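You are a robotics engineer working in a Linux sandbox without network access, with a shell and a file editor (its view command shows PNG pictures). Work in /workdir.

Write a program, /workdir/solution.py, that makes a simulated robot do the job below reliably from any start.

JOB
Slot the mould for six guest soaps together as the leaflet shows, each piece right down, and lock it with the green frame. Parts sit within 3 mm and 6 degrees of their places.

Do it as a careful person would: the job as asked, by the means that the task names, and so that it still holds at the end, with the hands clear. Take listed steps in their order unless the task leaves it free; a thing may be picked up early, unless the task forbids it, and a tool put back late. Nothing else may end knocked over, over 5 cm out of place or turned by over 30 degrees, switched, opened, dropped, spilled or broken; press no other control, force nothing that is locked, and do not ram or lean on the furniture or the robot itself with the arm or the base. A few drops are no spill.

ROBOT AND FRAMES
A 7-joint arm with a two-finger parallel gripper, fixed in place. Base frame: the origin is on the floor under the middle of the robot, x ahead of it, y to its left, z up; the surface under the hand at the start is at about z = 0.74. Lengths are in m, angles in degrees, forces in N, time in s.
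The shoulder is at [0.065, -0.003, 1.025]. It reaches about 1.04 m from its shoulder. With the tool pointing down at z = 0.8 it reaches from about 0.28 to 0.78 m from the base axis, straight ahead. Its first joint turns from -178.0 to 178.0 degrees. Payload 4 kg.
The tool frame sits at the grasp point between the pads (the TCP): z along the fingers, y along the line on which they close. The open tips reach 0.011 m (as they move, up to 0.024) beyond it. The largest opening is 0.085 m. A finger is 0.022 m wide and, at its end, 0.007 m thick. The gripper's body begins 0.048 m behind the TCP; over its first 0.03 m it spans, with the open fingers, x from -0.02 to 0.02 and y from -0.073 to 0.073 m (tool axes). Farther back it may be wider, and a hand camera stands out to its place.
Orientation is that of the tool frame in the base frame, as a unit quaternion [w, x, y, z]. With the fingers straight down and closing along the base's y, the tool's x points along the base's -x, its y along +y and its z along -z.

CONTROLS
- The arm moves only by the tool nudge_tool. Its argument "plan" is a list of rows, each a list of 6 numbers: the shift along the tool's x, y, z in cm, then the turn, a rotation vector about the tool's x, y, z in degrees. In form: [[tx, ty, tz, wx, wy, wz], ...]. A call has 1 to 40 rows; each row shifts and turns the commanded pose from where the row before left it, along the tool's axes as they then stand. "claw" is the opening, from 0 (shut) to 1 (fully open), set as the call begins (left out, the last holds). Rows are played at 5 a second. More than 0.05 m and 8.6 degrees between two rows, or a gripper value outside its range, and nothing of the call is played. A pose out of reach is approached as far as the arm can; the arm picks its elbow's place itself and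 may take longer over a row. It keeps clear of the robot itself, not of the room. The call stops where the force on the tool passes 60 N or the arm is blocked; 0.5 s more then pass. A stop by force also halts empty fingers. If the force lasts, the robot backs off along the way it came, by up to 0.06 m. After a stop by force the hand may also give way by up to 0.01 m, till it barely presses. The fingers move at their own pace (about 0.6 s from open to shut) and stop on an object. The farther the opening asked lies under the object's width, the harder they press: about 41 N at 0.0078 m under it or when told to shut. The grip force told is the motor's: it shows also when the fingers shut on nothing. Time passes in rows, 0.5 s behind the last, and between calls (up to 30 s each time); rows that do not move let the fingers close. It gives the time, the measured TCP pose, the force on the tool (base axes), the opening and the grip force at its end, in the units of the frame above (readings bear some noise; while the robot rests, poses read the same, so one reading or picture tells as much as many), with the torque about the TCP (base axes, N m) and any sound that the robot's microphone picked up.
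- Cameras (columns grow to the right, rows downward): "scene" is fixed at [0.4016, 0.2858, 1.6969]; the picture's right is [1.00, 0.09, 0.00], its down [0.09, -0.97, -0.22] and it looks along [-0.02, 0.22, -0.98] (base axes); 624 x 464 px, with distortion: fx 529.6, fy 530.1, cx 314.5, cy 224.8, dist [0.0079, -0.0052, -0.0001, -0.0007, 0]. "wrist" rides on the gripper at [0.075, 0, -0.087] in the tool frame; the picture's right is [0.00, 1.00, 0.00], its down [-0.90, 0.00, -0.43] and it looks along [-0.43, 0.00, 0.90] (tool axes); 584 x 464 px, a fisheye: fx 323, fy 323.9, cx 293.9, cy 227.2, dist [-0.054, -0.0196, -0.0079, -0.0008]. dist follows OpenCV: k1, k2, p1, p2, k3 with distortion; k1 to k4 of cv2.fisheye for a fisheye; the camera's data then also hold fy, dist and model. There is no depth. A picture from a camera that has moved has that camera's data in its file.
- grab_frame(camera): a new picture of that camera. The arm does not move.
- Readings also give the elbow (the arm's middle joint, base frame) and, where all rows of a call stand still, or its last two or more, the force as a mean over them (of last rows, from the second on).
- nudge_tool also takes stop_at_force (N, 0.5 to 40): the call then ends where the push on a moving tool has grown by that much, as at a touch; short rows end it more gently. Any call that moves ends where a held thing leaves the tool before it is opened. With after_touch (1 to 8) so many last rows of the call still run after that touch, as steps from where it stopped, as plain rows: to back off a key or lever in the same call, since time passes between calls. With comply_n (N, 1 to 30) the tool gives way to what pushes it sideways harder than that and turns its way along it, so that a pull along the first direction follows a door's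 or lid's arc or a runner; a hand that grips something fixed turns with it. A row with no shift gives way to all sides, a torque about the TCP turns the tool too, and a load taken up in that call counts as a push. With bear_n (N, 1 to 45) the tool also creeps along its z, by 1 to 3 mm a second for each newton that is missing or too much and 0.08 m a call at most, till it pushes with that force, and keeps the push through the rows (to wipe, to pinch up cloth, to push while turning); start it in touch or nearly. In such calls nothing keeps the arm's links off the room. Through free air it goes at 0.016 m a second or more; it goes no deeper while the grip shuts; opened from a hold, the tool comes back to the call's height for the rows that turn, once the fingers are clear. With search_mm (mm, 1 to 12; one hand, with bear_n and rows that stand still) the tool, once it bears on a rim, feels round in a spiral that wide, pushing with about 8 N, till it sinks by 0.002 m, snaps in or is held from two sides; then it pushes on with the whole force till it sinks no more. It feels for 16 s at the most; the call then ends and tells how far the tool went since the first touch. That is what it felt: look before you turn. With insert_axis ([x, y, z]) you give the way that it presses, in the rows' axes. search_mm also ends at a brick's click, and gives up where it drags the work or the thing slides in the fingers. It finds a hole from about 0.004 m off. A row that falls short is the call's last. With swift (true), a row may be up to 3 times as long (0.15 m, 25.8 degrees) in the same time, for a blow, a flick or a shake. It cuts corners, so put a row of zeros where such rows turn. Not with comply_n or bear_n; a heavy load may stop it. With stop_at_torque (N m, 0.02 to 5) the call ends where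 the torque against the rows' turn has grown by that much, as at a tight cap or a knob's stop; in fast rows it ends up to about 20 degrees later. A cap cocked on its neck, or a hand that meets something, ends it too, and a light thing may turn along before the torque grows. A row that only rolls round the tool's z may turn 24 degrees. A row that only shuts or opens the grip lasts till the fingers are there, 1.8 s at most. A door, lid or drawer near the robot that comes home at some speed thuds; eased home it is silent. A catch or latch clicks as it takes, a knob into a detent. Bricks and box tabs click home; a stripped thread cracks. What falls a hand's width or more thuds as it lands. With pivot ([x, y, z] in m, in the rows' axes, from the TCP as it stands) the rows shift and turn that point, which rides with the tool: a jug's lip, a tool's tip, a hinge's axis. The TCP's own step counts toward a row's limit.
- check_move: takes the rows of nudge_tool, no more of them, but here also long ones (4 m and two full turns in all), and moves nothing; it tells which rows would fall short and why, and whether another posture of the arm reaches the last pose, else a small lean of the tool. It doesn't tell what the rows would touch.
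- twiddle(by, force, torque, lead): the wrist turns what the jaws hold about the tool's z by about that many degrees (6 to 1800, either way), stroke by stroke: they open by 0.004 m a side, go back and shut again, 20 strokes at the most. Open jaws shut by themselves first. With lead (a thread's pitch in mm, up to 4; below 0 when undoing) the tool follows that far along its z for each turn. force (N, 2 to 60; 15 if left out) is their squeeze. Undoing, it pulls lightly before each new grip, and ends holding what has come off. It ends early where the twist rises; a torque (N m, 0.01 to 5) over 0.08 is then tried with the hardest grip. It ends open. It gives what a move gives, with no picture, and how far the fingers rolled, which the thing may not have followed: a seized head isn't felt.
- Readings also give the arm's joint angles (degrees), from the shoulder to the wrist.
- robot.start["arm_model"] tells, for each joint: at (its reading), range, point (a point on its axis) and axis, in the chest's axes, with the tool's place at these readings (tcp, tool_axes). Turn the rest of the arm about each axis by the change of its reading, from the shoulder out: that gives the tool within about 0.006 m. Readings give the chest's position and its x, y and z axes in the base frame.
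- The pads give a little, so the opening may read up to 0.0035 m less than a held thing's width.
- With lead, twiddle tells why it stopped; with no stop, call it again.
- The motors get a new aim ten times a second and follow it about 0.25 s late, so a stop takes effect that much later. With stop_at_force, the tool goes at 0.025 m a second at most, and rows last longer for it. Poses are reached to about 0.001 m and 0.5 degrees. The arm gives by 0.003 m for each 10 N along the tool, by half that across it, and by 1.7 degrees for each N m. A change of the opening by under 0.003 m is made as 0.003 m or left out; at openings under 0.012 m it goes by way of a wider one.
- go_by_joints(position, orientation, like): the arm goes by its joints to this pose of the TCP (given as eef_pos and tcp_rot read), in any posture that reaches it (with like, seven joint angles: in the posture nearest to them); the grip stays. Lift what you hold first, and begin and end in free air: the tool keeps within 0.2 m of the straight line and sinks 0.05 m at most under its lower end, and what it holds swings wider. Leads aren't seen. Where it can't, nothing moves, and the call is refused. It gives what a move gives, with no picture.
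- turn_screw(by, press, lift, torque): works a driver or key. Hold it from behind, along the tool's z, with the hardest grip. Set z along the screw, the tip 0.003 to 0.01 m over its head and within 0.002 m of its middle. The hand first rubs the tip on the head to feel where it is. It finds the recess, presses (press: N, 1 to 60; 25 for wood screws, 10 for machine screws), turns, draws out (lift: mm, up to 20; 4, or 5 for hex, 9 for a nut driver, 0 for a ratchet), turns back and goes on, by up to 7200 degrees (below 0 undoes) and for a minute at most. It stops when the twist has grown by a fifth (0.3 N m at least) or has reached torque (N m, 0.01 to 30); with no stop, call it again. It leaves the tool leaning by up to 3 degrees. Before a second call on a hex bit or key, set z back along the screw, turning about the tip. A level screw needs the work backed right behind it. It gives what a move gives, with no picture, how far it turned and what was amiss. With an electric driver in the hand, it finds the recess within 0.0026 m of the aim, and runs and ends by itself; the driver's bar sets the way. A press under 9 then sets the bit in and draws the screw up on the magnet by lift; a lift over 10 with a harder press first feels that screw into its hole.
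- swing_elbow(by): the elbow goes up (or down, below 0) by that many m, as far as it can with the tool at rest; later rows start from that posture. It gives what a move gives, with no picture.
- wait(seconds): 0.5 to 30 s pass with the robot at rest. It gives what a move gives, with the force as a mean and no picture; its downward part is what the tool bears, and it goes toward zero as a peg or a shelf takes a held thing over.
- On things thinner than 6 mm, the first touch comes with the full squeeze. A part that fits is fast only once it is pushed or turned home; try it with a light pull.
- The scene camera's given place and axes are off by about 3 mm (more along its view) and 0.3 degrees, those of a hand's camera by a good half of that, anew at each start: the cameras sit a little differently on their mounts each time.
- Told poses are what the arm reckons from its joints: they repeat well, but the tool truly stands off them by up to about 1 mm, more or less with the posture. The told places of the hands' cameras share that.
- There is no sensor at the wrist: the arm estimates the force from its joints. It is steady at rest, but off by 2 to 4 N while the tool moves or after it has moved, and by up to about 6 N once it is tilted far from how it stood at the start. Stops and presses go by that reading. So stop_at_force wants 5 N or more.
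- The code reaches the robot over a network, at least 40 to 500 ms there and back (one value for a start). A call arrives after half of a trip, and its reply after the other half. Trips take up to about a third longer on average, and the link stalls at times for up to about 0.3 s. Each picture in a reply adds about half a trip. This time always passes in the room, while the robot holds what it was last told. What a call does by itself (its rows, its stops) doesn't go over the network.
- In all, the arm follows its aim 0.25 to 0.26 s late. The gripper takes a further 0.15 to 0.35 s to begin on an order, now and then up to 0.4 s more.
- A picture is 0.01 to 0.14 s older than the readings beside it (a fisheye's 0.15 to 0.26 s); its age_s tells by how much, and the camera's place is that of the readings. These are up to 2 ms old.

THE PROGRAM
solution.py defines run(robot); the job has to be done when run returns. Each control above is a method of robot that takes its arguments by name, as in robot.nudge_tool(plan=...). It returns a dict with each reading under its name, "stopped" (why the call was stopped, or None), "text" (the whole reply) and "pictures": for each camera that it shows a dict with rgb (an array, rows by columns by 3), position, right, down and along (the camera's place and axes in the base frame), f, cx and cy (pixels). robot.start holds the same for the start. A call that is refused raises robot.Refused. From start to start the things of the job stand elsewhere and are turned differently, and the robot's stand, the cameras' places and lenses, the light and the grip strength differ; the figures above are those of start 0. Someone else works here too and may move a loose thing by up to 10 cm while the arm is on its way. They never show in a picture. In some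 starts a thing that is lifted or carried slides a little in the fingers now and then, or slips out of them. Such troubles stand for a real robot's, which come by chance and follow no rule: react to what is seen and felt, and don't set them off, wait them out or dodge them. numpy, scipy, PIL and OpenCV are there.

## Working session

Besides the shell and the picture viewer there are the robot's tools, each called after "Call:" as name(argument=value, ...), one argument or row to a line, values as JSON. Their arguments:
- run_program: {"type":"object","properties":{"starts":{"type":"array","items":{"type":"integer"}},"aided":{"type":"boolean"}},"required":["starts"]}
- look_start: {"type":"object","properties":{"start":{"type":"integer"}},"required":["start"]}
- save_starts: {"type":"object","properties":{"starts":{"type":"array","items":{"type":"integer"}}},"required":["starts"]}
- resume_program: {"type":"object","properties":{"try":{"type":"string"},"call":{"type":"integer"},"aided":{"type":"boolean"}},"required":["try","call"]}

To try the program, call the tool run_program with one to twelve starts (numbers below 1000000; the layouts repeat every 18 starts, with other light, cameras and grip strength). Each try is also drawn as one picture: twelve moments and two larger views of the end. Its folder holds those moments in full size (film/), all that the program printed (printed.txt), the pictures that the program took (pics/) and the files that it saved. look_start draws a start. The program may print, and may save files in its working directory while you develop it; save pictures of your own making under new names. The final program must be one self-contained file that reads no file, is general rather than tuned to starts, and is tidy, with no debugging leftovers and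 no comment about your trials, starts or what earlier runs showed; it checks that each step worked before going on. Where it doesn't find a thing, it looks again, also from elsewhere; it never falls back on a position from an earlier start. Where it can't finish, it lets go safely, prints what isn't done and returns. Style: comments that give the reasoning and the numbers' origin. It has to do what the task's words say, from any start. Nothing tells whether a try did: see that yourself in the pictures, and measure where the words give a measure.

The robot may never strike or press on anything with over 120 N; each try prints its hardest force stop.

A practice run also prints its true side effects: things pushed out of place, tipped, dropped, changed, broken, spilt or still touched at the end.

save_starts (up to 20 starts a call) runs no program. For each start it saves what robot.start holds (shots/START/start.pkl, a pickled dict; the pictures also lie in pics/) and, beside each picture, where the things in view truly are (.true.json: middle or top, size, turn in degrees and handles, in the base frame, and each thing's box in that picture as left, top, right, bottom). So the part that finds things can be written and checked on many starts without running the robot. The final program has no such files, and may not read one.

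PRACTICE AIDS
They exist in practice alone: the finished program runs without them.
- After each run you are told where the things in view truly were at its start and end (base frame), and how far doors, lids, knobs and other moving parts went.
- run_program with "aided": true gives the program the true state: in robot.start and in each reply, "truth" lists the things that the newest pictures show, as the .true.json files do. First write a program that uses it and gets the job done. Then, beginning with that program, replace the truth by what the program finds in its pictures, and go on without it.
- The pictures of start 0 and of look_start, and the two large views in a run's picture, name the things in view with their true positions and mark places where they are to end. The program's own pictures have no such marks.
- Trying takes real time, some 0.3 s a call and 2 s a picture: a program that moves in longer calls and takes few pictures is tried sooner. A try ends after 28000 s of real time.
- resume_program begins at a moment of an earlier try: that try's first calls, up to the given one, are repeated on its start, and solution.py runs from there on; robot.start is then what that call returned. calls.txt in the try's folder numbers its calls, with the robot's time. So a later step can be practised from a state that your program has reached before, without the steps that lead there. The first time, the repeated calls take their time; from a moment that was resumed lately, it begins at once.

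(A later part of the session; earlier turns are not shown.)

```bash
cd /workdir; cat dev/p0_head.py dev/p1_model.py dev/p2_vision.py
```

```text
"""Slot the soap mould together in the leaflet's order and lock it with the green frame.

The order is: the two sides into the base's grooves, the two red ends and the two short dividers into
the sides' grooves, the long divider across the short ones, and the frame down onto the sides' ledges.

Every part is a model made of boxes. Colours tell roughly where a part is; fitting its edges to the hand
camera's pictures then tells it to a few tenths of a millimetre. A held piece is fitted in the same
picture as the mould, so errors of arm and camera cancel and a slide in the fingers shows.

Nothing is taken on trust: each step is checked by a picture, and the next one is chosen from what is
then known. A piece that has fallen is searched for, stood in its rack again and fitted anew.

Lengths are in m and angles in degrees unless noted. The parts' sizes and hues are measured from
pictures; the hand's and the arm's figures are those of the robot's description.
"""
from collections import namedtuple
from functools import lru_cache
from itertools import chain, islice, product

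import cv2
import numpy as np
from scipy.optimize import least_squares
from scipy.spatial import cKDTree
from scipy.spatial.transform import Rotation

MM = 0.001
DEG = np.pi / 180
TABLE_Z = 0.74


# ---------------------------------------------------------------- poses

def pose(x=0.0, y=0.0, z=0.0, yaw=0.0, pitch=0.0, roll=0.0):
    """A 4x4 pose from metres and degrees."""
    angles = np.array([yaw, pitch, roll]) * DEG
    (ca, cb, cc), (sa, sb, sc) = np.cos(angles), np.sin(angles)
    return np.array([[ca * cb, ca * sb * sc - sa * cc, ca * sb * cc + sa * sc, x],
                     [sa * cb, sa * sb * sc + ca * cc, sa * sb * cc - ca * sc, y],
                     [-sb, cb * sc, cb * cc, z],
                     [0, 0, 0, 1]])


def twist(v):
    """A 4x4 pose from a shift and a rotation vector."""
    T = np.eye(4)
    T[:3, :3] = Rotation.from_rotvec(v[3:]).as_matrix()
    T[:3, 3] = v[:3]
    return T


def gap(A, B):
    """Shift and rotation vector that lead from pose A to pose B, in A's axes."""
    D = inv(A) @ B
    return np.r_[D[:3, 3], Rotation.from_matrix(D[:3, :3]).as_rotvec()]


def inv(T):
    return np.linalg.inv(T)


def apply(T, points):
    return points @ T[:3, :3].T + T[:3, 3]


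def heading(T):
    return np.degrees(np.arctan2(T[1, 0], T[0, 0]))


def wrap(degrees):
    return (degrees + 180.0) % 360.0 - 180.0


def raised(T, dz):
    return pose(z=dz) @ T


def level(T, z):
    return pose(T[0, 3], T[1, 3], z, yaw=heading(T))


def apart(a, b):
    """The distance of two points in plan."""
    return np.linalg.norm(a[:2] - b[:2])


def angle(a, b):
    return np.degrees(np.arctan2(np.linalg.norm(np.cross(a, b)), np.dot(a, b)))


def spread(x, y, z, roll, pitch, yaw):
    """Standard deviations of a pose, given in mm and degrees."""
    return np.array([x * MM, y * MM, z * MM, roll * DEG, pitch * DEG, yaw * DEG])


# ---------------------------------------------------------------- the parts

def inside(points, boxes, margin=0.0):
    return ((points[:, None] > boxes[:, 0] - margin) & (points[:, None] < boxes[:, 1] + margin)).all(2).any(1)


def entry(eye, rays, boxes):
    """At what multiple of its length each ray from the eye enters a box; infinite if it misses them all."""
    rays = np.where(np.abs(rays) < 1e-9, 1e-9, rays)[:, None]
    a = (boxes[:, 0] + 0.02 * MM - eye) / rays
    b = (boxes[:, 1] - 0.02 * MM - eye) / rays
    enter, leave = np.minimum(a, b).max(2), np.maximum(a, b).min(2)
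    return np.where((enter < leave) & (leave > 0), enter, np.inf).min(1)


class Shape:
    """A union of boxes (x0, x1, y0, y1, z0, z1 in mm), with points strewn along its outer edges.

    The origin lies in the middle of the underside; x runs along the part, z points up.
    """

    def __init__(self, name, hue, boxes):
        self.name, self.hue = name, hue
        self.boxes = np.sort(np.reshape(boxes, (-1, 3, 2)), axis=2).transpose(0, 2, 1) * MM
        self.low, self.high = self.boxes[:, 0].min(0), self.boxes[:, 1].max(0)
        self.hull, self.middle = np.array([[self.low, self.high]]), (self.low + self.high) / 2
        self.corners = np.array([[[box[i, 0], box[j, 1], box[k, 2]] for i, j, k in np.ndindex(2, 2, 2)]
                                 for box in self.boxes])
        points, ways, outs = [], [], []
        for low, high in self.boxes:
            for along in range(3):
                b, c = np.eye(3)[(along + 1) % 3], np.eye(3)[(along + 2) % 3]
                length = high[along] - low[along]
                # Short edges get closer points: they alone fix a plate along its length.
                count = int(np.clip(length / (1.0 * MM), 2, max(8, length / (3.0 * MM))))
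                margin = min(1.0 * MM, 0.35 * length)
                steps = np.linspace(margin, length - margin, count)[:, None] * np.eye(3)[along]
                for corner in (0 * b, b, c, b + c):
                    line = low + corner * (high - low) + steps
                    # Round an outer edge, exactly one of the four quarters is solid.
                    solid = sum(inside(line + (i * b + j * c) * 0.05 * MM, self.boxes).astype(int)
                                for i in (1, -1) for j in (1, -1))
                    points.append(line[solid == 1])
                    ways += [np.eye(3)[along]] * len(points[-1])
                    outs += [2 * corner - b - c] * len(points[-1])
        self.points, self.ways, self.outs = np.vstack(points), np.array(ways), np.array(outs)

    def lowest(self, place):
        return apply(place, self.corners)[..., 2].min()

    def holds(self, points, margin=0.0):
        """Which points lie within the shape, or within margin of it."""
        found = inside(points, self.hull, margin)
        found[found] = inside(points[found], self.boxes, margin)
        return found

    def hit(self, place, eye, rays):
        """At what multiple of its length each ray of the room meets the shape standing at this place."""
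        eye, rays = apply(inv(place), eye), rays @ place[:3, :3]
        found = entry(eye, rays, self.hull)
        found[found < np.inf] = entry(eye, rays[found < np.inf], self.boxes)
        return found


def clash(a, place_a, b, place_b, margin):
    """Whether two shapes come within margin of each other: then an edge of one passes through the other."""
    between = inv(place_b) @ place_a
    corners = apply(between, a.corners)
    if not ((corners.max(1) > b.low - margin) & (corners.min(1) < b.high + margin)).all(1).any():
        return False
    return b.holds(apply(between, a.points), margin).any() or a.holds(apply(inv(between), b.points), margin).any()


def both(make):
    return make(1) + make(-1)


def rails(half_length, channels):
    return [(-half_length, half_length, y + s * half, y + s * (half + 5), 6, 18)
            for y, half in channels for s in (1, -1)]


# Hues are log(red / green) and log(blue / green), which shade and exposure hardly change.
BLUE, BROWN, TAN = (-0.20, 0.13), (0.37, -0.32), (0.26, -0.49)
RED, WHITE, GREEN = (0.72, -0.27), (0.03, -0.07), (-0.46, -0.32)

BASE = Shape("base", BROWN, [(-109.8, 109.8, -67.8, 67.8, 0, 8), (-100.8, 100.8, -41.8, 41.8, 8, 16)]
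             + both(lambda s: [(-109.8, 109.8, s * 51.1, s * 67.8, 8, 16),
                               (s * 100.8, s * 109.8, -51.1, 51.1, 8, 16)]))
SIDE = Shape("side", TAN, [(-99.8, 99.8, -3.85, 0.85, 0, 55), (-99.8, 99.8, -8.9, -3.85, 39, 45),
                      (-26.3, 26.3, 0.85, 3.85, 0, 55)]
             + both(lambda s: [(s * 31.7, s * 84.3, 0.85, 3.85, 0, 55),
                               (s * 93.7, s * 99.8, 0.85, 3.85, 0, 55)]))
END = Shape("end", RED, [(-44.7, 44.7, -3.8, 3.8, 0, 47)])
SHORT = Shape("short divider", WHITE, [(-44.7, 44.7, -1.95, 1.95, 0, 23)]
              + both(lambda s: [(s * 2.7, s * 44.7, -1.95, 1.95, 23, 47)]))
LONG = Shape("long divider", WHITE, [(-84.2, 84.2, -1.95, 1.95, 24.5, 47), (-26.2, 26.2, -1.95, 1.95, 0, 24.5)]
             + both(lambda s: [(s * 31.7, s * 84.2, -1.95, 1.95, 0, 24.5)]))
FRAME = Shape("frame", GREEN, both(lambda s: [(-110.7, 110.7, s * 51.5, s * 60.8, 0, 12),
                                       (s * 101.1, s * 110.7, -51.5, 51.5, 0, 12),
                                       (s * 101.1, s * 110.7, -16, 16, 12, 34)]))
LONG_RACK = Shape("rack of the long parts", TAN, [(-80, 80, -60, 60, 0, 6)]
                  + rails(80, [(-44, 5), (0, 5), (44, 3)]))
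SHORT_RACK = Shape("rack of the short parts", TAN, [(-105, 105, -36, 36, 0, 6)]
                   + rails(105, [(-23, 5), (23, 3)]))


def claw(opening):
    return float(np.clip(opening / 0.085, 0, 1))


def finger_reach(opening):
    """How far the tips stand beyond the TCP: 24 mm shut, 11 mm open, on the links' arc."""
    return 0.024 - 0.013 * claw(opening) ** 2


@lru_cache(maxsize=None)
def gripper(opening):
    """The hand at an opening in whole mm, in the tool frame: body, wrist, camera, and the fingers, whose
    links stand farther out step by step, as the hand camera shows them."""
    y, tip = opening / 2, finger_reach(opening * MM) / MM
    knuckle = 58 + 0.36 * y
    steps = [(11, y + 7, 0), (14, y + 17, 20), (20, y + 29, 44), (14, (y + 29 + knuckle) / 2, 60), (20, knuckle, 74)]
    return Shape("hand", None, [(-20, 20, -45, 45, -65, -48), (-45, 45, -47, 47, -300, -65), (45, 100, -25, 25, -120, -70)]
                 + both(lambda s: [(-x, x, s * y, s * out, -85, tip - back) for x, out, back in steps]))


@lru_cache(maxsize=None)
def jaws(opening):
    """The room between the pads, at an opening in whole mm."""
    return Shape("jaws", None, [(-11, 11, -opening / 2, opening / 2, -10, finger_reach(opening * MM) / MM)])


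@lru_cache(maxsize=None)
def blinkers(opening):
    """Generous boxes round what the hand hides from its camera, at an opening in whole mm."""
    y, tip = opening / 2, finger_reach(opening * MM) / MM + 1.5
    return Shape("hand", None, [(-22, 22, -45, 45, -140, -56), (-38, 38, -45, 45, -140, -67)] + both(lambda s: [
        (-13, 13, s * (y + 0.5), s * (y + 16), tip - 40, tip),
        (-20, 20, s * (y + 3), s * (y + 19), -90, tip - 48),
        (-20, 20, s * (y + 6), s * 75, -90, tip - 53)]))


class Body:
    """A thing with a pose, relative to its parent: another body, HAND, or None for the room."""

    def __init__(self, shape, local, parent=None):
        self.shape, self.local, self.parent = shape, local, parent

    def world(self, tool=None):
        if self.parent is None:
            return self.local
        if self.parent is HAND:
            return tool @ self.local
        return self.parent.world(tool) @ self.local

    def chain(self):
        return [self] + (self.parent.chain() if isinstance(self.parent, Body) else [])

    def held(self):
        return self.chain()[-1].parent is HAND


HAND = "hand"


# ---------------------------------------------------------------- seeing

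# The hand camera's told place in the tool frame; its view leans 25.5 degrees towards the fingers.
CAMERA = pose(0.075, 0, -0.087, pitch=-25.5) @ pose(yaw=90)


def camera_pose(picture):
    T = pose(*picture["position"])
    T[:3, :3] = Rotation.from_matrix(np.c_[picture["right"], picture["down"], picture["along"]]).as_matrix()
    return T


def hues(rgb):
    logs = np.log(rgb + 0.02)
    return logs[..., [0, 2]] - logs[..., 1:2]


class View:
    """One picture with its camera."""

    def __init__(self, picture, told, opening):
        self.lens, self.told, self.opening = picture, told, opening
        self.rgb = np.asarray(picture["rgb"], np.float32) / 255
        self.on_hand = picture.get("model") == "fisheye"
        self.tool = told @ inv(CAMERA) if self.on_hand else None
        # Blur mixes light, not grey levels: only with the gamma undone does an edge stay in its place.
        self.light = cv2.GaussianBlur(self.rgb ** 2.2, (0, 0), 0.6)
        # The table top, by far the largest blue thing, tells the camera's colour cast and exposure.
        colours = self.rgb[::3, ::3][self.rgb[::3, ::3, 2] > 0.3]
        every = hues(colours)
        blueness = every[:, 1] - every[:, 0]
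        table = (blueness > 0.6 * np.percentile(blueness, 90)) & (every[:, 1] > 0)
        self.cast = np.median(every[table], axis=0) - BLUE if table.sum() > 500 else np.zeros(2)
        self.exposure = np.median(colours[table, 1]) if table.sum() > 500 else 0.55

    def project(self, points):
        """Pixels of points given in the camera's axes."""
        lens, k = self.lens, self.lens["dist"]
        x, y, z = points.T
        if self.on_hand:
            r = np.hypot(x, y) + 1e-12
            a = np.arctan2(r, z)
            scale = a * (1 + k[0] * a ** 2 + k[1] * a ** 4 + k[2] * a ** 6 + k[3] * a ** 8) / r
            u, v = x * scale, y * scale
        else:
            x, y = x / np.maximum(z, 1e-3), y / np.maximum(z, 1e-3)
            r2 = np.minimum(x * x + y * y, 2.0)
            scale = 1 + k[0] * r2 + k[1] * r2 ** 2 + k[4] * r2 ** 3
            u = x * scale + 2 * k[2] * x * y + k[3] * (r2 + 2 * x * x)
            v = y * scale + 2 * k[3] * x * y + k[2] * (r2 + 2 * y * y)
        return np.c_[lens["f"] * u + lens["cx"], lens["fy"] * v + lens["cy"]]

    def rays(self, pixels):
        """Unit rays of pixels in the camera's axes; the lens bends them alike all round its centre."""
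        centre, angles = np.array([self.lens["cx"], self.lens["cy"]]), np.linspace(0, 62 if self.on_hand else 45, 99) * DEG
        radii = self.project(np.c_[np.sin(angles), 0 * angles, np.cos(angles)])[:, 0] - centre[0]
        out = (pixels - centre) * [1, self.lens["f"] / self.lens["fy"]]
        radius = np.linalg.norm(out, axis=1) + 1e-9
        off_axis = np.interp(radius, radii, angles)
        return np.c_[out * (np.sin(off_axis) / radius)[:, None], np.cos(off_axis)]

    def covers(self, points, pixels):
        """Which points fall within the picture; the fisheye's round field ends at about 57 degrees."""
        rows, columns = self.rgb.shape[:2]
        ahead = points[:, 2] > np.cos(57 * DEG) * np.linalg.norm(points, axis=1)
        return ahead & (pixels > 3).all(1) & (pixels < [columns - 4, rows - 4]).all(1)

    def likeness(self, rgb, hue, width):
        """How near these colours are to a hue, from 0 to 1."""
        return np.exp(-0.5 * ((hues(rgb) - self.cast - hue) ** 2).sum(-1) / width ** 2)

    def edges(self, outline, radius):
        """Offsets along the outline's normals, in quarter pixels, and at each the slope of the light and
        the contrast in grey levels. An edge with another hue on its inner side counts for less."""
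        steps = np.arange(-radius - 2, radius + 2.01, 0.25)
        across = outline.pixels[:, None] + steps[:, None] * outline.normals[:, None]
        along = np.c_[-outline.normals[:, 1], outline.normals[:, 0]][:, None]
        light = np.maximum(np.mean([cv2.remap(self.light, (across + side * along).astype(np.float32), None,
                                              cv2.INTER_CUBIC, borderMode=cv2.BORDER_REPLICATE)
< truncated lines 340-439 >
...       return index

    def outlines(self, view, camera, bodies):
        """The outlines of these bodies, of what they carry, and of what is in the hand."""
        found = []
        for body in self.present(view):
            if not body.held() and not any(b in bodies for b in body.chain()):
                continue
            index = self.visible(view, camera, apply(body.world(view.tool), body.shape.points))
            if len(index):
                found.append(Outline(body, index, view, camera))
        if found:
            # Two edges less than 3 pixels apart merge in the blur and pull each other off.
            every = np.vstack([o.pixels for o in found])
            tree = cKDTree(every)
            for o in found:
                distance, other = tree.query(o.pixels, k=12, distance_upper_bound=5)
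                apart = every[np.minimum(other, len(every) - 1)] - o.pixels[:, None]
                across = np.abs(np.einsum("nkj,nj->nk", apart, o.normals))
                along = np.sqrt(np.maximum((apart ** 2).sum(2) - across ** 2, 0))
                crowded = ((distance < 5) & (across > 0.5) & (across < 3) & (along > 1.5)).any(1)
                o.weight = o.weight * np.where(crowded, 0.5 if o.body.held() else 0.1, 1)
        return found

    def fit(self, views, free, radii=(4, 3, 2, 1.5, 1.5), mount=None, slack=None):
        """Move the free bodies till their edges lie on those of the pictures.

        free maps a body to its spread, or to (spread, expected pose). With mount, the hand camera's
        seat is fitted too; with slack, each picture may have been taken that far from where it is told.
        """
        bodies = list(free)
        sigma = [free[b][0] if isinstance(free[b], tuple) else free[b] for b in bodies]
        expected = [free[b][1] if isinstance(free[b], tuple) else b.local for b in bodies]
        fixed = np.full(6, 1e-9)
        sigma += [fixed if mount is None else mount] + [fixed if slack is None else slack] * len(views)
        # Blur makes a body look a little fatter or thinner. That must not pass for its being nearer or
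        # farther, so each body has a swell as a further unknown.
        stiffness = np.r_[np.concatenate(sigma), np.full(len(bodies), 0.15 * MM)] ** -2.0
        slips = np.zeros((len(views), 6))
        seat = 6 * len(bodies)
        for radius in radii:
            off = np.concatenate([gap(e, b.local) for e, b in zip(expected, bodies)]
                                 + [self.mount * (mount is not None), slips.ravel(), np.zeros(len(bodies))])
            normal, pull = np.diag(stiffness), -stiffness * off
            for n, view in enumerate(views):
                shift = view.tool @ twist(slips[n]) @ inv(view.tool) if view.on_hand else np.eye(4)
                camera = shift @ self.camera(view)
                for o in self.outlines(view, camera, bodies):
                    movers = [b for b in o.body.chain() if b in free]
                    if not movers:
                        continue
                    offset, sure = view.nearest_edges(o, radius)
                    # Edge places are good to about half a pixel; faint and far-off ones count less.
                    weight = o.weight * sure ** 2 / (1 + (offset / (0.3 * radius)) ** 2) / 0.5 ** 2
                    J = np.zeros((len(offset), len(off)))
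                    for b in movers:
                        at = 6 * bodies.index(b)
                        J[:, at:at + 6] = o.jacobian(inv(camera) @ b.world(view.tool))
                    J[:, bodies.index(movers[0]) - len(bodies)] = o.swell
                    if view.on_hand:
                        J[:, seat:seat + 6] = -o.jacobian(np.eye(4))
                        J[:, seat + 6 * n + 6:seat + 6 * n + 12] = -o.jacobian(inv(CAMERA))
                    normal += J.T @ (J * weight[:, None])
                    pull += J.T @ (weight * offset)
            step = np.linalg.solve(normal, pull)
            self.swells = step[-len(bodies):] * 1e3  #DBG
            step = step[:-len(bodies)].reshape(-1, 6)
            for b, s in zip(bodies, step):
                b.local = b.local @ twist(s)
            self.mount = self.mount + step[len(bodies)]
            slips += step[len(bodies) + 1:]
        return slips

    def match(self, view, bodies, ways=(0, 1)):
        """The share of these bodies' edges that the picture shows within a pixel.

        A thing that was shifted along its length still matches with its long edges, so the edges that
        run along two of its axes are counted apart and the worse share is told.
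        """
        hits, due = np.zeros(2), np.zeros(2)
        for o in self.outlines(view, self.camera(view), bodies):
            if o.body in bodies:
                offset, sure = view.nearest_edges(o, 2)
                hit = (np.abs(offset) < 1) * sure
                kinds = o.ways[:, ways] * (o.weight * np.where(o.inner, 0.25 + 0.75 * sure, 1))[:, None]
                hits, due = hits + hit @ kinds, due + kinds.sum(0)
        overall = hits.sum() / max(due.sum(), 10)
        return ((hits + 2 * overall) / (due + 2)).min()

    def search(self, view, body, limits):
        """Try all poses of a body (with what it carries) within limits, in three of its six ways."""
        camera = self.camera(view)
        mine = [o for o in self.outlines(view, camera, [body]) if body in o.body.chain()]
        if not mine:
            return
        ways = np.flatnonzero(limits)
        J = np.vstack([o.jacobian(inv(camera) @ body.world(view.tool))[:, ways] for o in mine])
        # Edges across the body are few, but they alone tell where it is along its length.
        weight = np.concatenate([o.weight * (2 - o.ways[:, 0]) for o in mine])
        radius = int(np.clip((np.abs(J) @ limits[ways]).max(), 4, 60))
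        found = [view.edges(o, radius) for o in mine]
        steps = found[0][0]
        merit = weight[:, None] * np.vstack([(0.3 + np.tanh(contrast / 15)) * own for _, _, contrast, own in found])
        # The grid is so fine that most points move by 1.5 pixels at the most from node to node.
        counts = np.clip(np.percentile(np.abs(J), 97, axis=0) * limits[ways] / 1.5, 1, 16).astype(int)
        grid = np.stack(np.meshgrid(*[np.linspace(-1, 1, 2 * c + 1) for c in counts]), -1).reshape(-1, len(ways))
        # Among poses that look alike, the one nearest to the present one wins.
        score = -np.linalg.norm(grid, axis=1)
        grid = (grid * limits[ways]).astype(np.float32)
        for j, m in zip(J.astype(np.float32), merit):
            score += m[np.clip(np.rint((grid @ j - steps[0]) * 4).astype(int), 0, len(steps) - 1)]
        body.local = body.local @ twist(np.eye(6)[:, ways] @ grid[score.argmax()])

    def chart(self, view, grid, hue, z):
        """How like a hue the picture is at the nodes of a level grid."""
        seen = apply(inv(self.camera(view)), np.c_[grid.reshape(-1, 2), np.full(grid.size // 2, z)])
        pixels = view.project(seen)
        pixels = np.where(view.covers(seen, pixels)[:, None], pixels, -9).reshape(grid.shape)
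        return cv2.remap(view.likeness(view.rgb, hue, 0.13).astype(np.float32), pixels.astype(np.float32), None,
                         cv2.INTER_LINEAR)

    def sweep(self, view, body, count=2):
        """The few flat poses at which the picture's colours look most like the body with all it carries."""
        camera = self.camera(view)
        grid = plan_grid(camera[:3, 3] + camera[:3, 2] * (TABLE_Z - camera[2, 3]) / min(camera[2, 2], -0.5))
        flat = pose(*body.local[:2, 3], yaw=heading(body.local))
        layers = {}
        for part in self.bodies:
            if body in part.chain():
                corners = apply(inv(flat) @ part.world(), part.shape.corners)
                top = round(float(corners[..., 2].max(1).min()), 3)
                layers.setdefault((part.shape.hue, top), []).extend(corners[..., :2])
        charts = [self.chart(view, grid, hue, top) for hue, top in layers]
        best, yaws = np.full(grid.shape[:2], -np.inf), np.zeros(grid.shape[:2])
        for yaw in range(0, 360, 6):
            score = 0
            for chart, outlines in zip(charts, layers.values()):
                # The hue counts for a pose inside the outline, and against it in a band 12 mm wide round it.
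                mask = stencil(outlines, yaw)
                band = cv2.dilate(mask, cv2.getStructuringElement(cv2.MORPH_ELLIPSE, (9, 9))) - mask
                score = score + cv2.filter2D(chart, -1, mask / mask.sum() - band / band.sum()) / len(charts)
            yaws[score > best] = yaw
            best = np.maximum(best, score)
        found = []
        for _ in range(count):
            at = np.unravel_index(best.argmax(), best.shape)
            found.append((best[at], pose(*grid[at], yaw=yaws[at]) @ inv(flat) @ body.local))
            best[np.linalg.norm(grid - grid[at], axis=2) < 0.04] = -np.inf
        return found


class Traces:
    """What a view says of a piece that has gone astray, for every second pixel.

    evidence is 1 where the colour is the piece's although something else should be seen, -1 where it is
    the colour that should be seen, and 0 where that cannot be told. depth is the way to what should be seen.
    """

    def __init__(self, scene, view, hue):
        self.view, self.camera = view, scene.camera(view)
        rgb = cv2.GaussianBlur(view.rgb, (0, 0), 1.0)[::2, ::2]
        size = rgb.shape[:2]
        pixels = 2.0 * np.indices(size)[::-1].reshape(2, -1).T
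        rays = view.rays(pixels)
        self.rays = rays @ self.camera[:3, :3].T
        depth, due = np.full(len(rays), np.inf), np.tile(BLUE, (len(rays), 1))
        for shape, place in scene.screens(view):
            hit = shape.hit(place, self.camera[:3, 3], self.rays)
            due[hit < depth] = shape.hue or hue
            depth = np.minimum(depth, hit)
        seen = hues(rgb).reshape(-1, 2) - view.cast
        own, other = np.linalg.norm(seen - hue, axis=1), np.linalg.norm(seen - due, axis=1)
        # Dark pixels have no hue to speak of, and next to a known thing of the same hue nothing is sure.
        unsure = cv2.dilate(np.uint8((due == hue).all(1)).reshape(size), np.ones((5, 5))).ravel() > 0
        brightness = rgb.max(2).ravel() / view.exposure
        most = 1.0 * (own < 0.2) * (brightness > 0.35) * ~unsure
        # The gloss on the dark base looks just like a white piece in the shade.
        most[(due == BROWN).all(1) & (brightness < 1) & (hue == WHITE)] *= 0.1
        self.evidence = (np.clip((other - own) / 0.12, -1, most) * view.covers(rays, pixels)).reshape(size)
        self.depth = depth.reshape(size)

    def patches(self, shape):
        """The middles of the patches that may be this shape, largest first; they are taken as 2 cm high."""
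        count, labels = cv2.connectedComponents(
            cv2.morphologyEx(np.uint8(self.evidence > 0.5), cv2.MORPH_OPEN, np.ones((2, 2))))
        eye, found = self.camera[:3, 3], []
        for label in range(1, count):
            rays = self.rays[labels.ravel() == label]
            way = (TABLE_Z + 0.02 - eye[2]) / min(rays[:, 2].mean(), -0.2)
            found.append((len(rays) * (2 * way / self.view.lens["f"]) ** 2, eye + way * rays.mean(0)))
        most = 3 * np.sort(shape.high - shape.low)[1:].prod()
        return [middle for size, middle in sorted(found, key=lambda f: -f[0]) if 100 * MM ** 2 < size < most]

    def explained(self, shape, near, turns, middles, margin):
        """For many poses: the solid angle of the evidence round a place that the shape's hull covers."""
        eye, half = self.camera[:3, 3], shape.high - shape.middle + margin
        index = np.flatnonzero(self.evidence > 0.5)
        index = index[np.linalg.norm(np.cross(self.rays[index], near - eye), axis=1) < 2 * half[0]]
        stride = len(index) // 100 + 1
        enter, leave = 0, self.depth.flat[index[::stride]] + 2 * MM
        for axes, size in zip(turns.transpose(2, 0, 1), half):
            slopes = axes @ self.rays[index[::stride]].T
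            centre, reach = (axes * (middles - eye)).sum(1, keepdims=True) / slopes, size / np.abs(slopes)
            enter, leave = np.maximum(enter, centre - reach), np.minimum(leave, centre + reach)
        return (enter < leave).sum(1) * stride * (2 / self.view.lens["f"]) ** 2

    def refuted(self, shape, points, turns, middles):
        """For many poses: the solid angle of the shape that would show where it doesn't, from points in it."""
        seen = apply(inv(self.camera), (points @ turns.transpose(0, 2, 1) + middles[:, None]).reshape(-1, 3))
        column, row = np.clip(np.rint(self.view.project(seen) / 2).astype(int), 0, np.flip(self.depth.shape) - 1).T
        # What a known thing hides says next to nothing.
        hidden = np.linalg.norm(seen, axis=1) > self.depth[row, column] + 2 * MM
        against = np.where(hidden, 0.01, np.maximum(-self.evidence[row, column], 0)).reshape(len(turns), -1).mean(1)
        sight = np.einsum("nij,ni->nj", turns, middles - self.camera[:3, 3])
        sizes = shape.boxes[:, 1] - shape.boxes[:, 0]
        faces = (sizes.prod(1)[:, None] / sizes).sum(0)
        return against * (np.abs(sight) @ faces) / np.linalg.norm(sight, axis=1) ** 3


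def hunt(traces, shape, near, rng):
    """The pose, turned any way, at which a shape near this place best covers its traces in all views.

    Random poses are bred: the best twentieth of each round is copied with ever smaller changes.
    """
    points = rng.uniform(shape.low, shape.high, (2000, 3))
    points = points[shape.holds(points)][:120] - shape.middle
    corners = shape.corners.reshape(-1, 3) - shape.middle
    count = 1000
    turns = Rotation.from_quat(rng.normal(size=(count, 4))).as_matrix()
    middles = near + rng.normal(size=(count, 3)) * [0.02, 0.02, 0.03]
    # The patch may be just one end of it, since a side hardly shows against a rack of the same wood.
    middles[::2] -= np.einsum("nij,nj->ni", turns, rng.choice(points, count))[::2]
    for scale in np.geomspace(1, 0.07, 28):
        # Nothing lies under the table, or higher than on top of the mould.
        lowest = (turns[:, 2] @ corners.T).min(1)
        middles[:, 2] = np.clip(middles[:, 2], TABLE_Z - lowest, TABLE_Z + 0.07 - lowest)
        order = np.argsort(sum(t.refuted(shape, points, turns, middles)
                               - t.explained(shape, near, turns, middles, 3 * MM * scale) for t in traces))
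        best = pose(*middles[order[0]])
        best[:3, :3] = turns[order[0]]
        parents, vigour = order[np.arange(count) % (count // 20)], scale * rng.uniform(0, 1, (count, 1))
        middles = middles[parents] + rng.normal(size=(count, 3)) * 0.015 * vigour
        turns = turns[parents] @ Rotation.from_rotvec(rng.normal(size=(count, 3)) * [40, 20, 20] * DEG * vigour).as_matrix()
    return best @ pose(*-shape.middle)
```

```bash
cd /workdir; sed -n 70,190p dev/p2_vision.py
```

```text
    def likeness(self, rgb, hue, width):
        """How near these colours are to a hue, from 0 to 1."""
        return np.exp(-0.5 * ((hues(rgb) - self.cast - hue) ** 2).sum(-1) / width ** 2)

    def edges(self, outline, radius):
        """Offsets along the outline's normals, in quarter pixels, and at each the slope of the light and
        the contrast in grey levels. An edge with another hue on its inner side counts for less."""
        steps = np.arange(-radius - 2, radius + 2.01, 0.25)
        across = outline.pixels[:, None] + steps[:, None] * outline.normals[:, None]
        along = np.c_[-outline.normals[:, 1], outline.normals[:, 0]][:, None]
        light = np.maximum(np.mean([cv2.remap(self.light, (across + side * along).astype(np.float32), None,
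                                              cv2.INTER_CUBIC, borderMode=cv2.BORDER_REPLICATE)
                                    for side in (-1, 0, 1)], axis=0), 0)
        grey = light ** (1 / 2.2)
        slope = np.linalg.norm(light[:, 9:-3] - light[:, 3:-9], axis=2)
        contrast = 255 * np.linalg.norm(grey[:, 9:-3] - grey[:, 3:-9], axis=2) / 1.5
        like = self.likeness(grey, outline.body.shape.hue, 0.2)
        own = np.where(outline.inner[:, None], np.minimum(like[:, :-12], like[:, 12:]), like[:, :-12])
        return steps[6:-6], slope, contrast, 0.15 + 0.85 * own

    def nearest_edges(self, outline, radius):
        """For each point: the offset in pixels to the most likely edge, and how sure that edge is (0 to 1)."""
        steps, slope, contrast, own = self.edges(outline, radius)
        peak = np.zeros(slope.shape, bool)
        peak[:, 2:-2] = (slope[:, 2:-2] >= slope[:, 1:-3]) & (slope[:, 2:-2] > slope[:, 3:-1])
        merit = peak * contrast * own * np.exp(-0.5 * (steps / radius) ** 2)
        row, best = np.arange(len(merit)), np.clip(merit.argmax(1), 2, len(steps) - 3)
        a, b, c = slope[row, best - 2], slope[row, best], slope[row, best + 2]
        offset = steps[best] + 0.5 * np.clip(0.5 * (a - c) / np.minimum(a - 2 * b + c, -1e-9), -1, 1)
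        # Grain alone gives a contrast of about 2 grey levels.
        sure = np.clip((contrast[row, best] - 2) / 8, 0, 1) * np.minimum(2 * own[row, best], 1)
        return offset, sure * (merit.max(1) > 0)


class Outline:
    """The edge points of one body that a view should show."""

    def __init__(self, body, index, view, camera):
        self.body, self.ways = body, body.shape.ways[index]
        place = inv(camera) @ body.world(view.tool)
        self.points = apply(place, body.shape.points[index])
        self.pixels = view.project(self.points)
        slopes = np.stack([(view.project(self.points + 1e-6 * e) - self.pixels) / 1e-6 for e in np.eye(3)], 2)
        tangents = np.einsum("nij,nj->ni", slopes, self.ways @ place[:3, :3].T)
        length = np.linalg.norm(tangents, axis=1) + 1e-9
        self.normals = np.c_[-tangents[:, 1], tangents[:, 0]] / length[:, None]
        self.pull = np.einsum("ni,nij->nj", self.normals, slopes)
        # Normals point away from the body; swell is how many pixels an edge moves as the body grows.
        swell = (self.pull * (body.shape.outs[index] @ place[:3, :3].T)).sum(1)
        sign = np.where(swell < 0, -1, 1)[:, None]
        self.normals, self.pull, self.swell = self.normals * sign, self.pull * sign, np.abs(swell)
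        # An inner edge has a face of the body in view on either side, and often hardly any contrast.
        sight = (inv(place)[:3, 3] - body.shape.points[index]) * body.shape.outs[index]
        self.inner = (sight > 0.1 * np.linalg.norm(sight, axis=1)[:, None]).sum(1) == 2
        # An edge seen end-on tells nothing, and one on the underside is blurred by its own shadow.
        self.weight = np.clip(length / np.linalg.norm(self.pull, axis=1) / 0.5, 0, 1) ** 2
        if not body.held():
            heights = apply(body.world(), body.shape.points[index])[:, 2] - body.shape.lowest(body.world())
            self.weight *= np.where(heights < 1.5 * MM, 0.2, 1)
        # The camera lies in the plane of a held plate, so only edges across the plate tell how it has slid.
        self.blind = np.zeros((len(index), 6), bool)
        if body.held() and body.shape is not FRAME:
            self.blind[:, [0, 2, 4]] = self.ways[:, 1:2] == 0

    def jacobian(self, frame):
        """Pixels that the points move along their normals per twist of a frame (given in camera axes)."""
        pull = self.pull @ frame[:3, :3]
        return np.c_[pull, np.cross(apply(inv(frame), self.points), pull)] * ~self.blind


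CELL = 3 * MM


def plan_grid(middle):
    steps = np.arange(-0.6, 0.6, CELL)
    return np.stack(np.meshgrid(middle[0] + steps, middle[1] + steps), -1)


def stencil(outlines, yaw):
    """Convex outlines, turned by yaw and filled in on a small grid round their origin."""
    mask = np.zeros((99, 99), np.float32)
    for corners in outlines:
        hull = cv2.convexHull(np.int32((corners @ pose(yaw=yaw)[:2, :2].T / CELL + 49) * 16))
        cv2.fillConvexPoly(mask, hull, 1, shift=4)
    return mask


class Scene:
    """What is known of the things, and the fitting of their edges to pictures."""

    def __init__(self):
        self.bodies = []
        self.mount = np.zeros(6)

    def camera(self, view):
        return view.told @ twist(self.mount) if view.on_hand else view.told

    def present(self, view):
        return [b for b in self.bodies if view.on_hand or not b.held()]

    def screens(self, view):
        """The shapes that can hide something in a view, with their places."""
        hand = [(blinkers(round(view.opening / MM)), view.tool)] if view.on_hand else []
        return [(b.shape, b.world(view.tool)) for b in self.present(view)] + hand

    def visible(self, view, camera, points):
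        """Which points of the room are in the picture and behind neither the hand nor a known thing."""
        seen, eye = apply(inv(camera), points), camera[:3, 3]
        index = np.flatnonzero(view.covers(seen, view.project(seen)))
        for shape, place in self.screens(view):
            index = index[shape.hit(place, eye, points[index] - eye) >= 1]
        return index

    def outlines(self, view, camera, bodies):
        """The outlines of these bodies, of what they carry, and of what is in the hand."""
        found = []
        for body in self.present(view):
            if not body.held() and not any(b in bodies for b in body.chain()):
                continue
            index = self.visible(view, camera, apply(body.world(view.tool), body.shape.points))
            if len(index):
```

```bash
cd /workdir; cat dev/p3_arm.py
```

```text
# ---------------------------------------------------------------- moving

FLIP = pose(roll=180)          # a tool that points down, in the axes of an upright thing
TRAVEL_Z = TABLE_Z + 0.145     # the mould's 63 mm, the 55 mm of a held side, and the 25 mm that it may slide
SWING_Z = TABLE_Z + 0.26       # a move by the joints may sink by 5 cm, and it swings a long piece wide
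STILL = [0.0] * 6


class Dropped(Exception):
    """The held piece has left the fingers."""


class Arm:
    """Absolute tool poses on top of nudge_tool, whose rows add up from the last commanded pose."""

    def __init__(self, robot):
        self.robot = robot
        self.reading, self.seen = robot.start, None
        self.aim = self.tool
        self.holding = False
        self.errors = []
        self.camera_at(robot.start["pictures"]["wrist"])
        model = robot.start["arm_model"]
        points = np.array(model["point"])
        self.shoulder = np.array(robot.start["chest position"]) + [points[0, 0], points[0, 1], points[1, 2]]
        self.upper, self.fore = np.linalg.norm(points[[3, 5]] - points[[1, 3]], axis=1)
        self.hand_length = np.linalg.norm(np.array(model["tcp"]) - points[5])

    @property
    def tool(self):
        """The tool's pose; a hand picture tells its turn ten times finer than the readings do."""
        if self.seen is not None:
            return self.seen
        w, x, y, z = self.reading["tcp_rot"]
        T = pose(*self.reading["eef_pos"])
        T[:3, :3] = Rotation.from_quat([x, y, z, w]).as_matrix()
        return T

    @property
    def opening(self):
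        return self.reading["width"]

    @property
    def upthrust(self):
        return self.reading["wrist_force"][2]

    def check_hold(self):
        # The thinnest piece keeps the fingers about 3 mm apart.
        if self.holding and (self.opening < 1.2 * MM or "left the tool" in (self.reading["stopped"] or "")):
            raise Dropped

    def camera_at(self, picture):
        """The hand camera's pose in the frame of the tool's readings.

        Its told pose is off from those by a shift and a turn that stay the same in the room, a millimetre
        and a tenth of a degree or so. The mean over all pictures takes the readings' rounding out of them.
        """
        told, due = camera_pose(picture), self.tool @ CAMERA
        self.errors.append(np.r_[(due - told)[:3, 3], Rotation.from_matrix((due @ inv(told))[:3, :3]).as_rotvec()])
        error = twist(np.mean(self.errors, axis=0))
        told[:3, :3] = error[:3, :3] @ told[:3, :3]
        return pose(*error[:3, 3]) @ told

    def look(self, camera="wrist"):
        # A picture is up to 0.26 s old and the arm creeps on for a moment, so let it come to rest first.
        self.reading, self.seen = self.robot.wait(seconds=0.5), None
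        self.check_hold()
        reply = self.robot.grab_frame(camera=camera)
        picture = reply["pictures"][camera]
        view = View(picture, self.camera_at(picture) if camera == "wrist" else camera_pose(picture), self.opening)
        if view.on_hand and np.abs(mmdeg(gap(self.tool, view.tool))[:3]).max() > 0.5: say("   TOOLDIFF", mmdeg(gap(self.tool, view.tool)))  #DBG
        view.truth = reply.get("truth")  #DBG
        self.seen = view.tool
        return view

    # ------------------------------------------------------------ reach

    def wrist(self, T):
        return apply(T, np.array([0, 0, -self.hand_length])) - self.shoulder

    def spare(self, T):
        """How much longer the arm is than this pose needs."""
        return self.upper + self.fore - np.linalg.norm(self.wrist(T))

    def swivel(self, T):
        """The last joint's angle at a pose that points down, with the elbow straight up; it ends at 175."""
        x, y, _ = self.wrist(T)
        return wrap(heading(T) - np.arctan2(y, x) / DEG)

    def joints(self, T):
        """The joint angles at any pose, with the elbow straight up and the wrist bent its usual way."""
        x, y, z = wrist = self.wrist(T)
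        upper, fore, bearing = self.upper, self.fore, np.arctan2(y, x) / DEG
        elbow = np.arccos(np.clip((wrist @ wrist - upper ** 2 - fore ** 2) / (2 * upper * fore), -1, 1))
        lift = np.arctan2(np.hypot(x, y), z) - np.arctan2(fore * np.sin(elbow), upper + fore * np.cos(elbow))
        forearm = pose(yaw=bearing, pitch=(lift + elbow) / DEG)
        roll, bend, spin = Rotation.from_matrix((inv(forearm) @ T)[:3, :3]).as_euler("ZYZ", degrees=True)
        return np.array([bearing, lift / DEG, 0, elbow / DEG, -roll, bend, wrap(180 - spin)])

    def forward(self, joints):
        """The tool's pose at these joint angles."""
        bearing, lift, swing, elbow, roll, bend, spin = joints
        return (pose(*self.shoulder, bearing, lift) @ pose(0, 0, self.upper, -swing, elbow)
                @ pose(0, 0, self.fore, -roll, bend) @ pose(0, 0, self.hand_length, 180 - spin))

    def within_reach(self, T):
        """The pose, drawn in towards the shoulder as far as it must be to leave the elbow a little bent."""
        wrist = self.wrist(T)
        most = np.sqrt(max((self.upper + self.fore - 0.008) ** 2 - wrist[2] ** 2, 0.01))
        return pose(*(wrist[:2] * min(0, most / np.hypot(*wrist[:2]) - 1))) @ T

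    def aloft(self, T):
        return self.within_reach(raised(T, max(0, SWING_Z - T[2, 3])))

    def manages(self, T):
        """Whether the arm can come down to a pose from aloft with some degrees left in every joint,
        and without the wrist coming straight, where it would spin round."""
        if self.spare(T) < 0.01:
            return False
        low, high = self.joints(T), self.joints(self.aloft(T))
        return (np.abs(low - high).max() < 60
                and all(j[3] < 138 and 12 < j[5] < 114 and np.abs(j).max() < 166 for j in (low, high)))

    # ------------------------------------------------------------ moves

    def play(self, rows, **options):
        """Play rows; tells whether they ran to their end."""
        for first in range(0, len(rows), 40):
            plan = rows[first:first + 40]
            self.reading, self.seen = self.robot.nudge_tool(plan=plan, **options), None
            if self.reading.get("sound") or "heard" in self.reading["text"]: say("   SOUND", self.reading.get("sound"), [l for l in self.reading["text"].split("\n") if "heard" in l or "sound" in l])  #DBG
            path = [self.aim]
            for row in plan:
                start, way = path[-1], np.r_[np.divide(row[:3], 100), np.multiply(row[3:], DEG)]
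                path += [start @ twist(way * share) for share in (0.25, 0.5, 0.75, 1)]
            self.aim = path[-1]
            done = not self.reading["stopped"] and "out of reach" not in self.reading["text"]
            if not done:
                say("   stopped:", (self.reading["stopped"] or "")[:70], self.reading["wrist_force"], [l for l in self.reading["text"].split("\n") if "reach" in l], self.reading["joint angles"])  #DBG
                # After a touch the commanded pose stays on the rows' line, as far along as the tool got.
                misses = [np.linalg.norm(gap(T, self.tool) * [1, 1, 1, 0.1, 0.1, 0.1]) for T in path]
                self.aim = path[np.argmin(misses)] if min(misses) < 3 * MM else self.tool
            self.check_hold()
            if not done:
                return False
        return True

    def move(self, *poses, step=0.04, turn=7.0, **options):
        """Go through these poses in straight lines, by at most step and turn a row."""
        rows, here = [], self.aim
        for goal in poses:
            start, way = here, gap(here, goal)
            count = int(max(1, np.ceil(np.linalg.norm(way[:3]) / step),
                            np.ceil(np.linalg.norm(way[3:]) / DEG / turn)))
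            for k in range(1, count + 1):
                there = start @ twist(way * k / count)
                row = gap(here, there)
                rows.append([float(v) for v in np.r_[row[:3] * 100, row[3:] / DEG]])
                here = there
        return self.play(rows + [STILL], **options)

    def grip(self, opening):
        self.holding = False
        self.play([STILL], claw=claw(opening))

    def trim(self):
        """In free air, learn from where the tool landed.

        The arm lands in steps of about a millimetre, so only half of a small miss is taken for real.
        """
        miss = gap(self.aim, self.tool)
        small = np.linalg.norm(miss[:3]) < 1.3 * MM and np.linalg.norm(miss[3:]) < 0.7 * DEG
        self.aim = self.aim @ twist(miss * (0.5 if small else 1))

    def halfway(self, joints):
        """A posture half way to these joint angles, in which the tool stays over the straight line."""
        mean = (self.reading["joint angles"] + joints) / 2
        middle = raised((self.tool + self.forward(joints)) / 2, 0.04)[:3, 3]

        def posture(angles):
            return np.r_[angles[:2], 0, angles[2], mean[4:]]
        return posture(least_squares(lambda angles: self.forward(posture(angles))[:3, 3] - middle,
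                                     [mean[0], 20, 90], bounds=([-175, -30, 10], [175, 70, 135])).x)

    def swing(self, joints, splits=3):
        """Go by the joints to a posture in free air; tells whether the arm got there with its elbow up.
        A way that is refused is gone in two halves."""
        goal = self.forward(joints)
        try:
            self.reading, self.seen = self.robot.go_by_joints(
                position=goal[:3, 3].tolist(), like=joints.tolist(),
                orientation=np.roll(Rotation.from_matrix(goal[:3, :3]).as_quat(), 1).tolist()), None
        except self.robot.Refused:
            say("   swing refused", joints.round())  #DBG
            return splits > 0 and self.swing(self.halfway(joints), splits - 1) and self.swing(joints, splits - 1)
        self.aim = self.tool
        say("   swung", joints.round(), self.reading["joint angles"], self.reading["clock"], self.reading["stopped"])  #DBG
        self.check_hold()
        return np.linalg.norm(gap(goal, self.tool)[:3]) < 0.01 and abs(self.reading["joint angles"][2]) < 30

    def straighten(self):
        """Bring the arm into its plain posture: pointing down at half reach, with room in every joint."""
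        return self.swing(np.array([self.joints(self.tool)[0], 19, 0, 79, 0, 82, 90]))

    def reach_round(self, goal, **options):
        """Up, round by the joints, and down. Straight lines between poses that lean far would wind the wrist up."""
        self.move(self.aloft(self.aim), **options)
        over = self.joints(self.aloft(goal))
        if not (self.swing(over) or self.straighten() and self.swing(over)):
            return False
        done = self.move(goal, step=0.02)
        self.trim()
        return done

    def travel(self, goal, pivot=np.eye(4), **options):
        """Up, across and down to a pose, turning the way round that keeps the last joint off its end.

        The pivot, a pose in the tool frame, goes across in a straight line.
        """
        if angle(self.aim[:3, 2], [0, 0, -1]) > 28 and self.reach_round(self.within_reach(goal), **options):
            return True
        here = self.aim
        height = max(TRAVEL_Z, here[2, 3], goal[2, 3])
        first, last = raised(here, height - here[2, 3]) @ pivot, raised(goal, height - goal[2, 3]) @ pivot
        swivel, joint = self.swivel(here), self.reading["joint angles"][6]
        if abs(swivel - joint) > 180:
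            swivel += 360 * np.sign(joint - swivel)
        orbit = wrap(heading(goal) - self.swivel(goal) - heading(here) + self.swivel(here))
        turn = self.swivel(goal) - swivel + orbit
        lean = Rotation.from_matrix((inv(pose(yaw=turn) @ here) @ goal)[:3, :3]).as_rotvec()
        count = int(max(1, np.ceil(np.linalg.norm(last[:3, 3] - first[:3, 3]) / 0.03), np.ceil(abs(turn) / 6.5)))
        poses = []
        for share in np.linspace(0, 1, count + 1):
            T = pose(yaw=turn * share) @ here @ twist(np.r_[0, 0, 0, lean * share]) @ pivot
            T[:3, 3] = first[:3, 3] + share * (last[:3, 3] - first[:3, 3])
            poses.append(self.within_reach(T @ inv(pivot)))
        done = self.move(*poses, self.within_reach(goal), step=0.04, turn=8.0, **options)
        self.trim()
        return done
```

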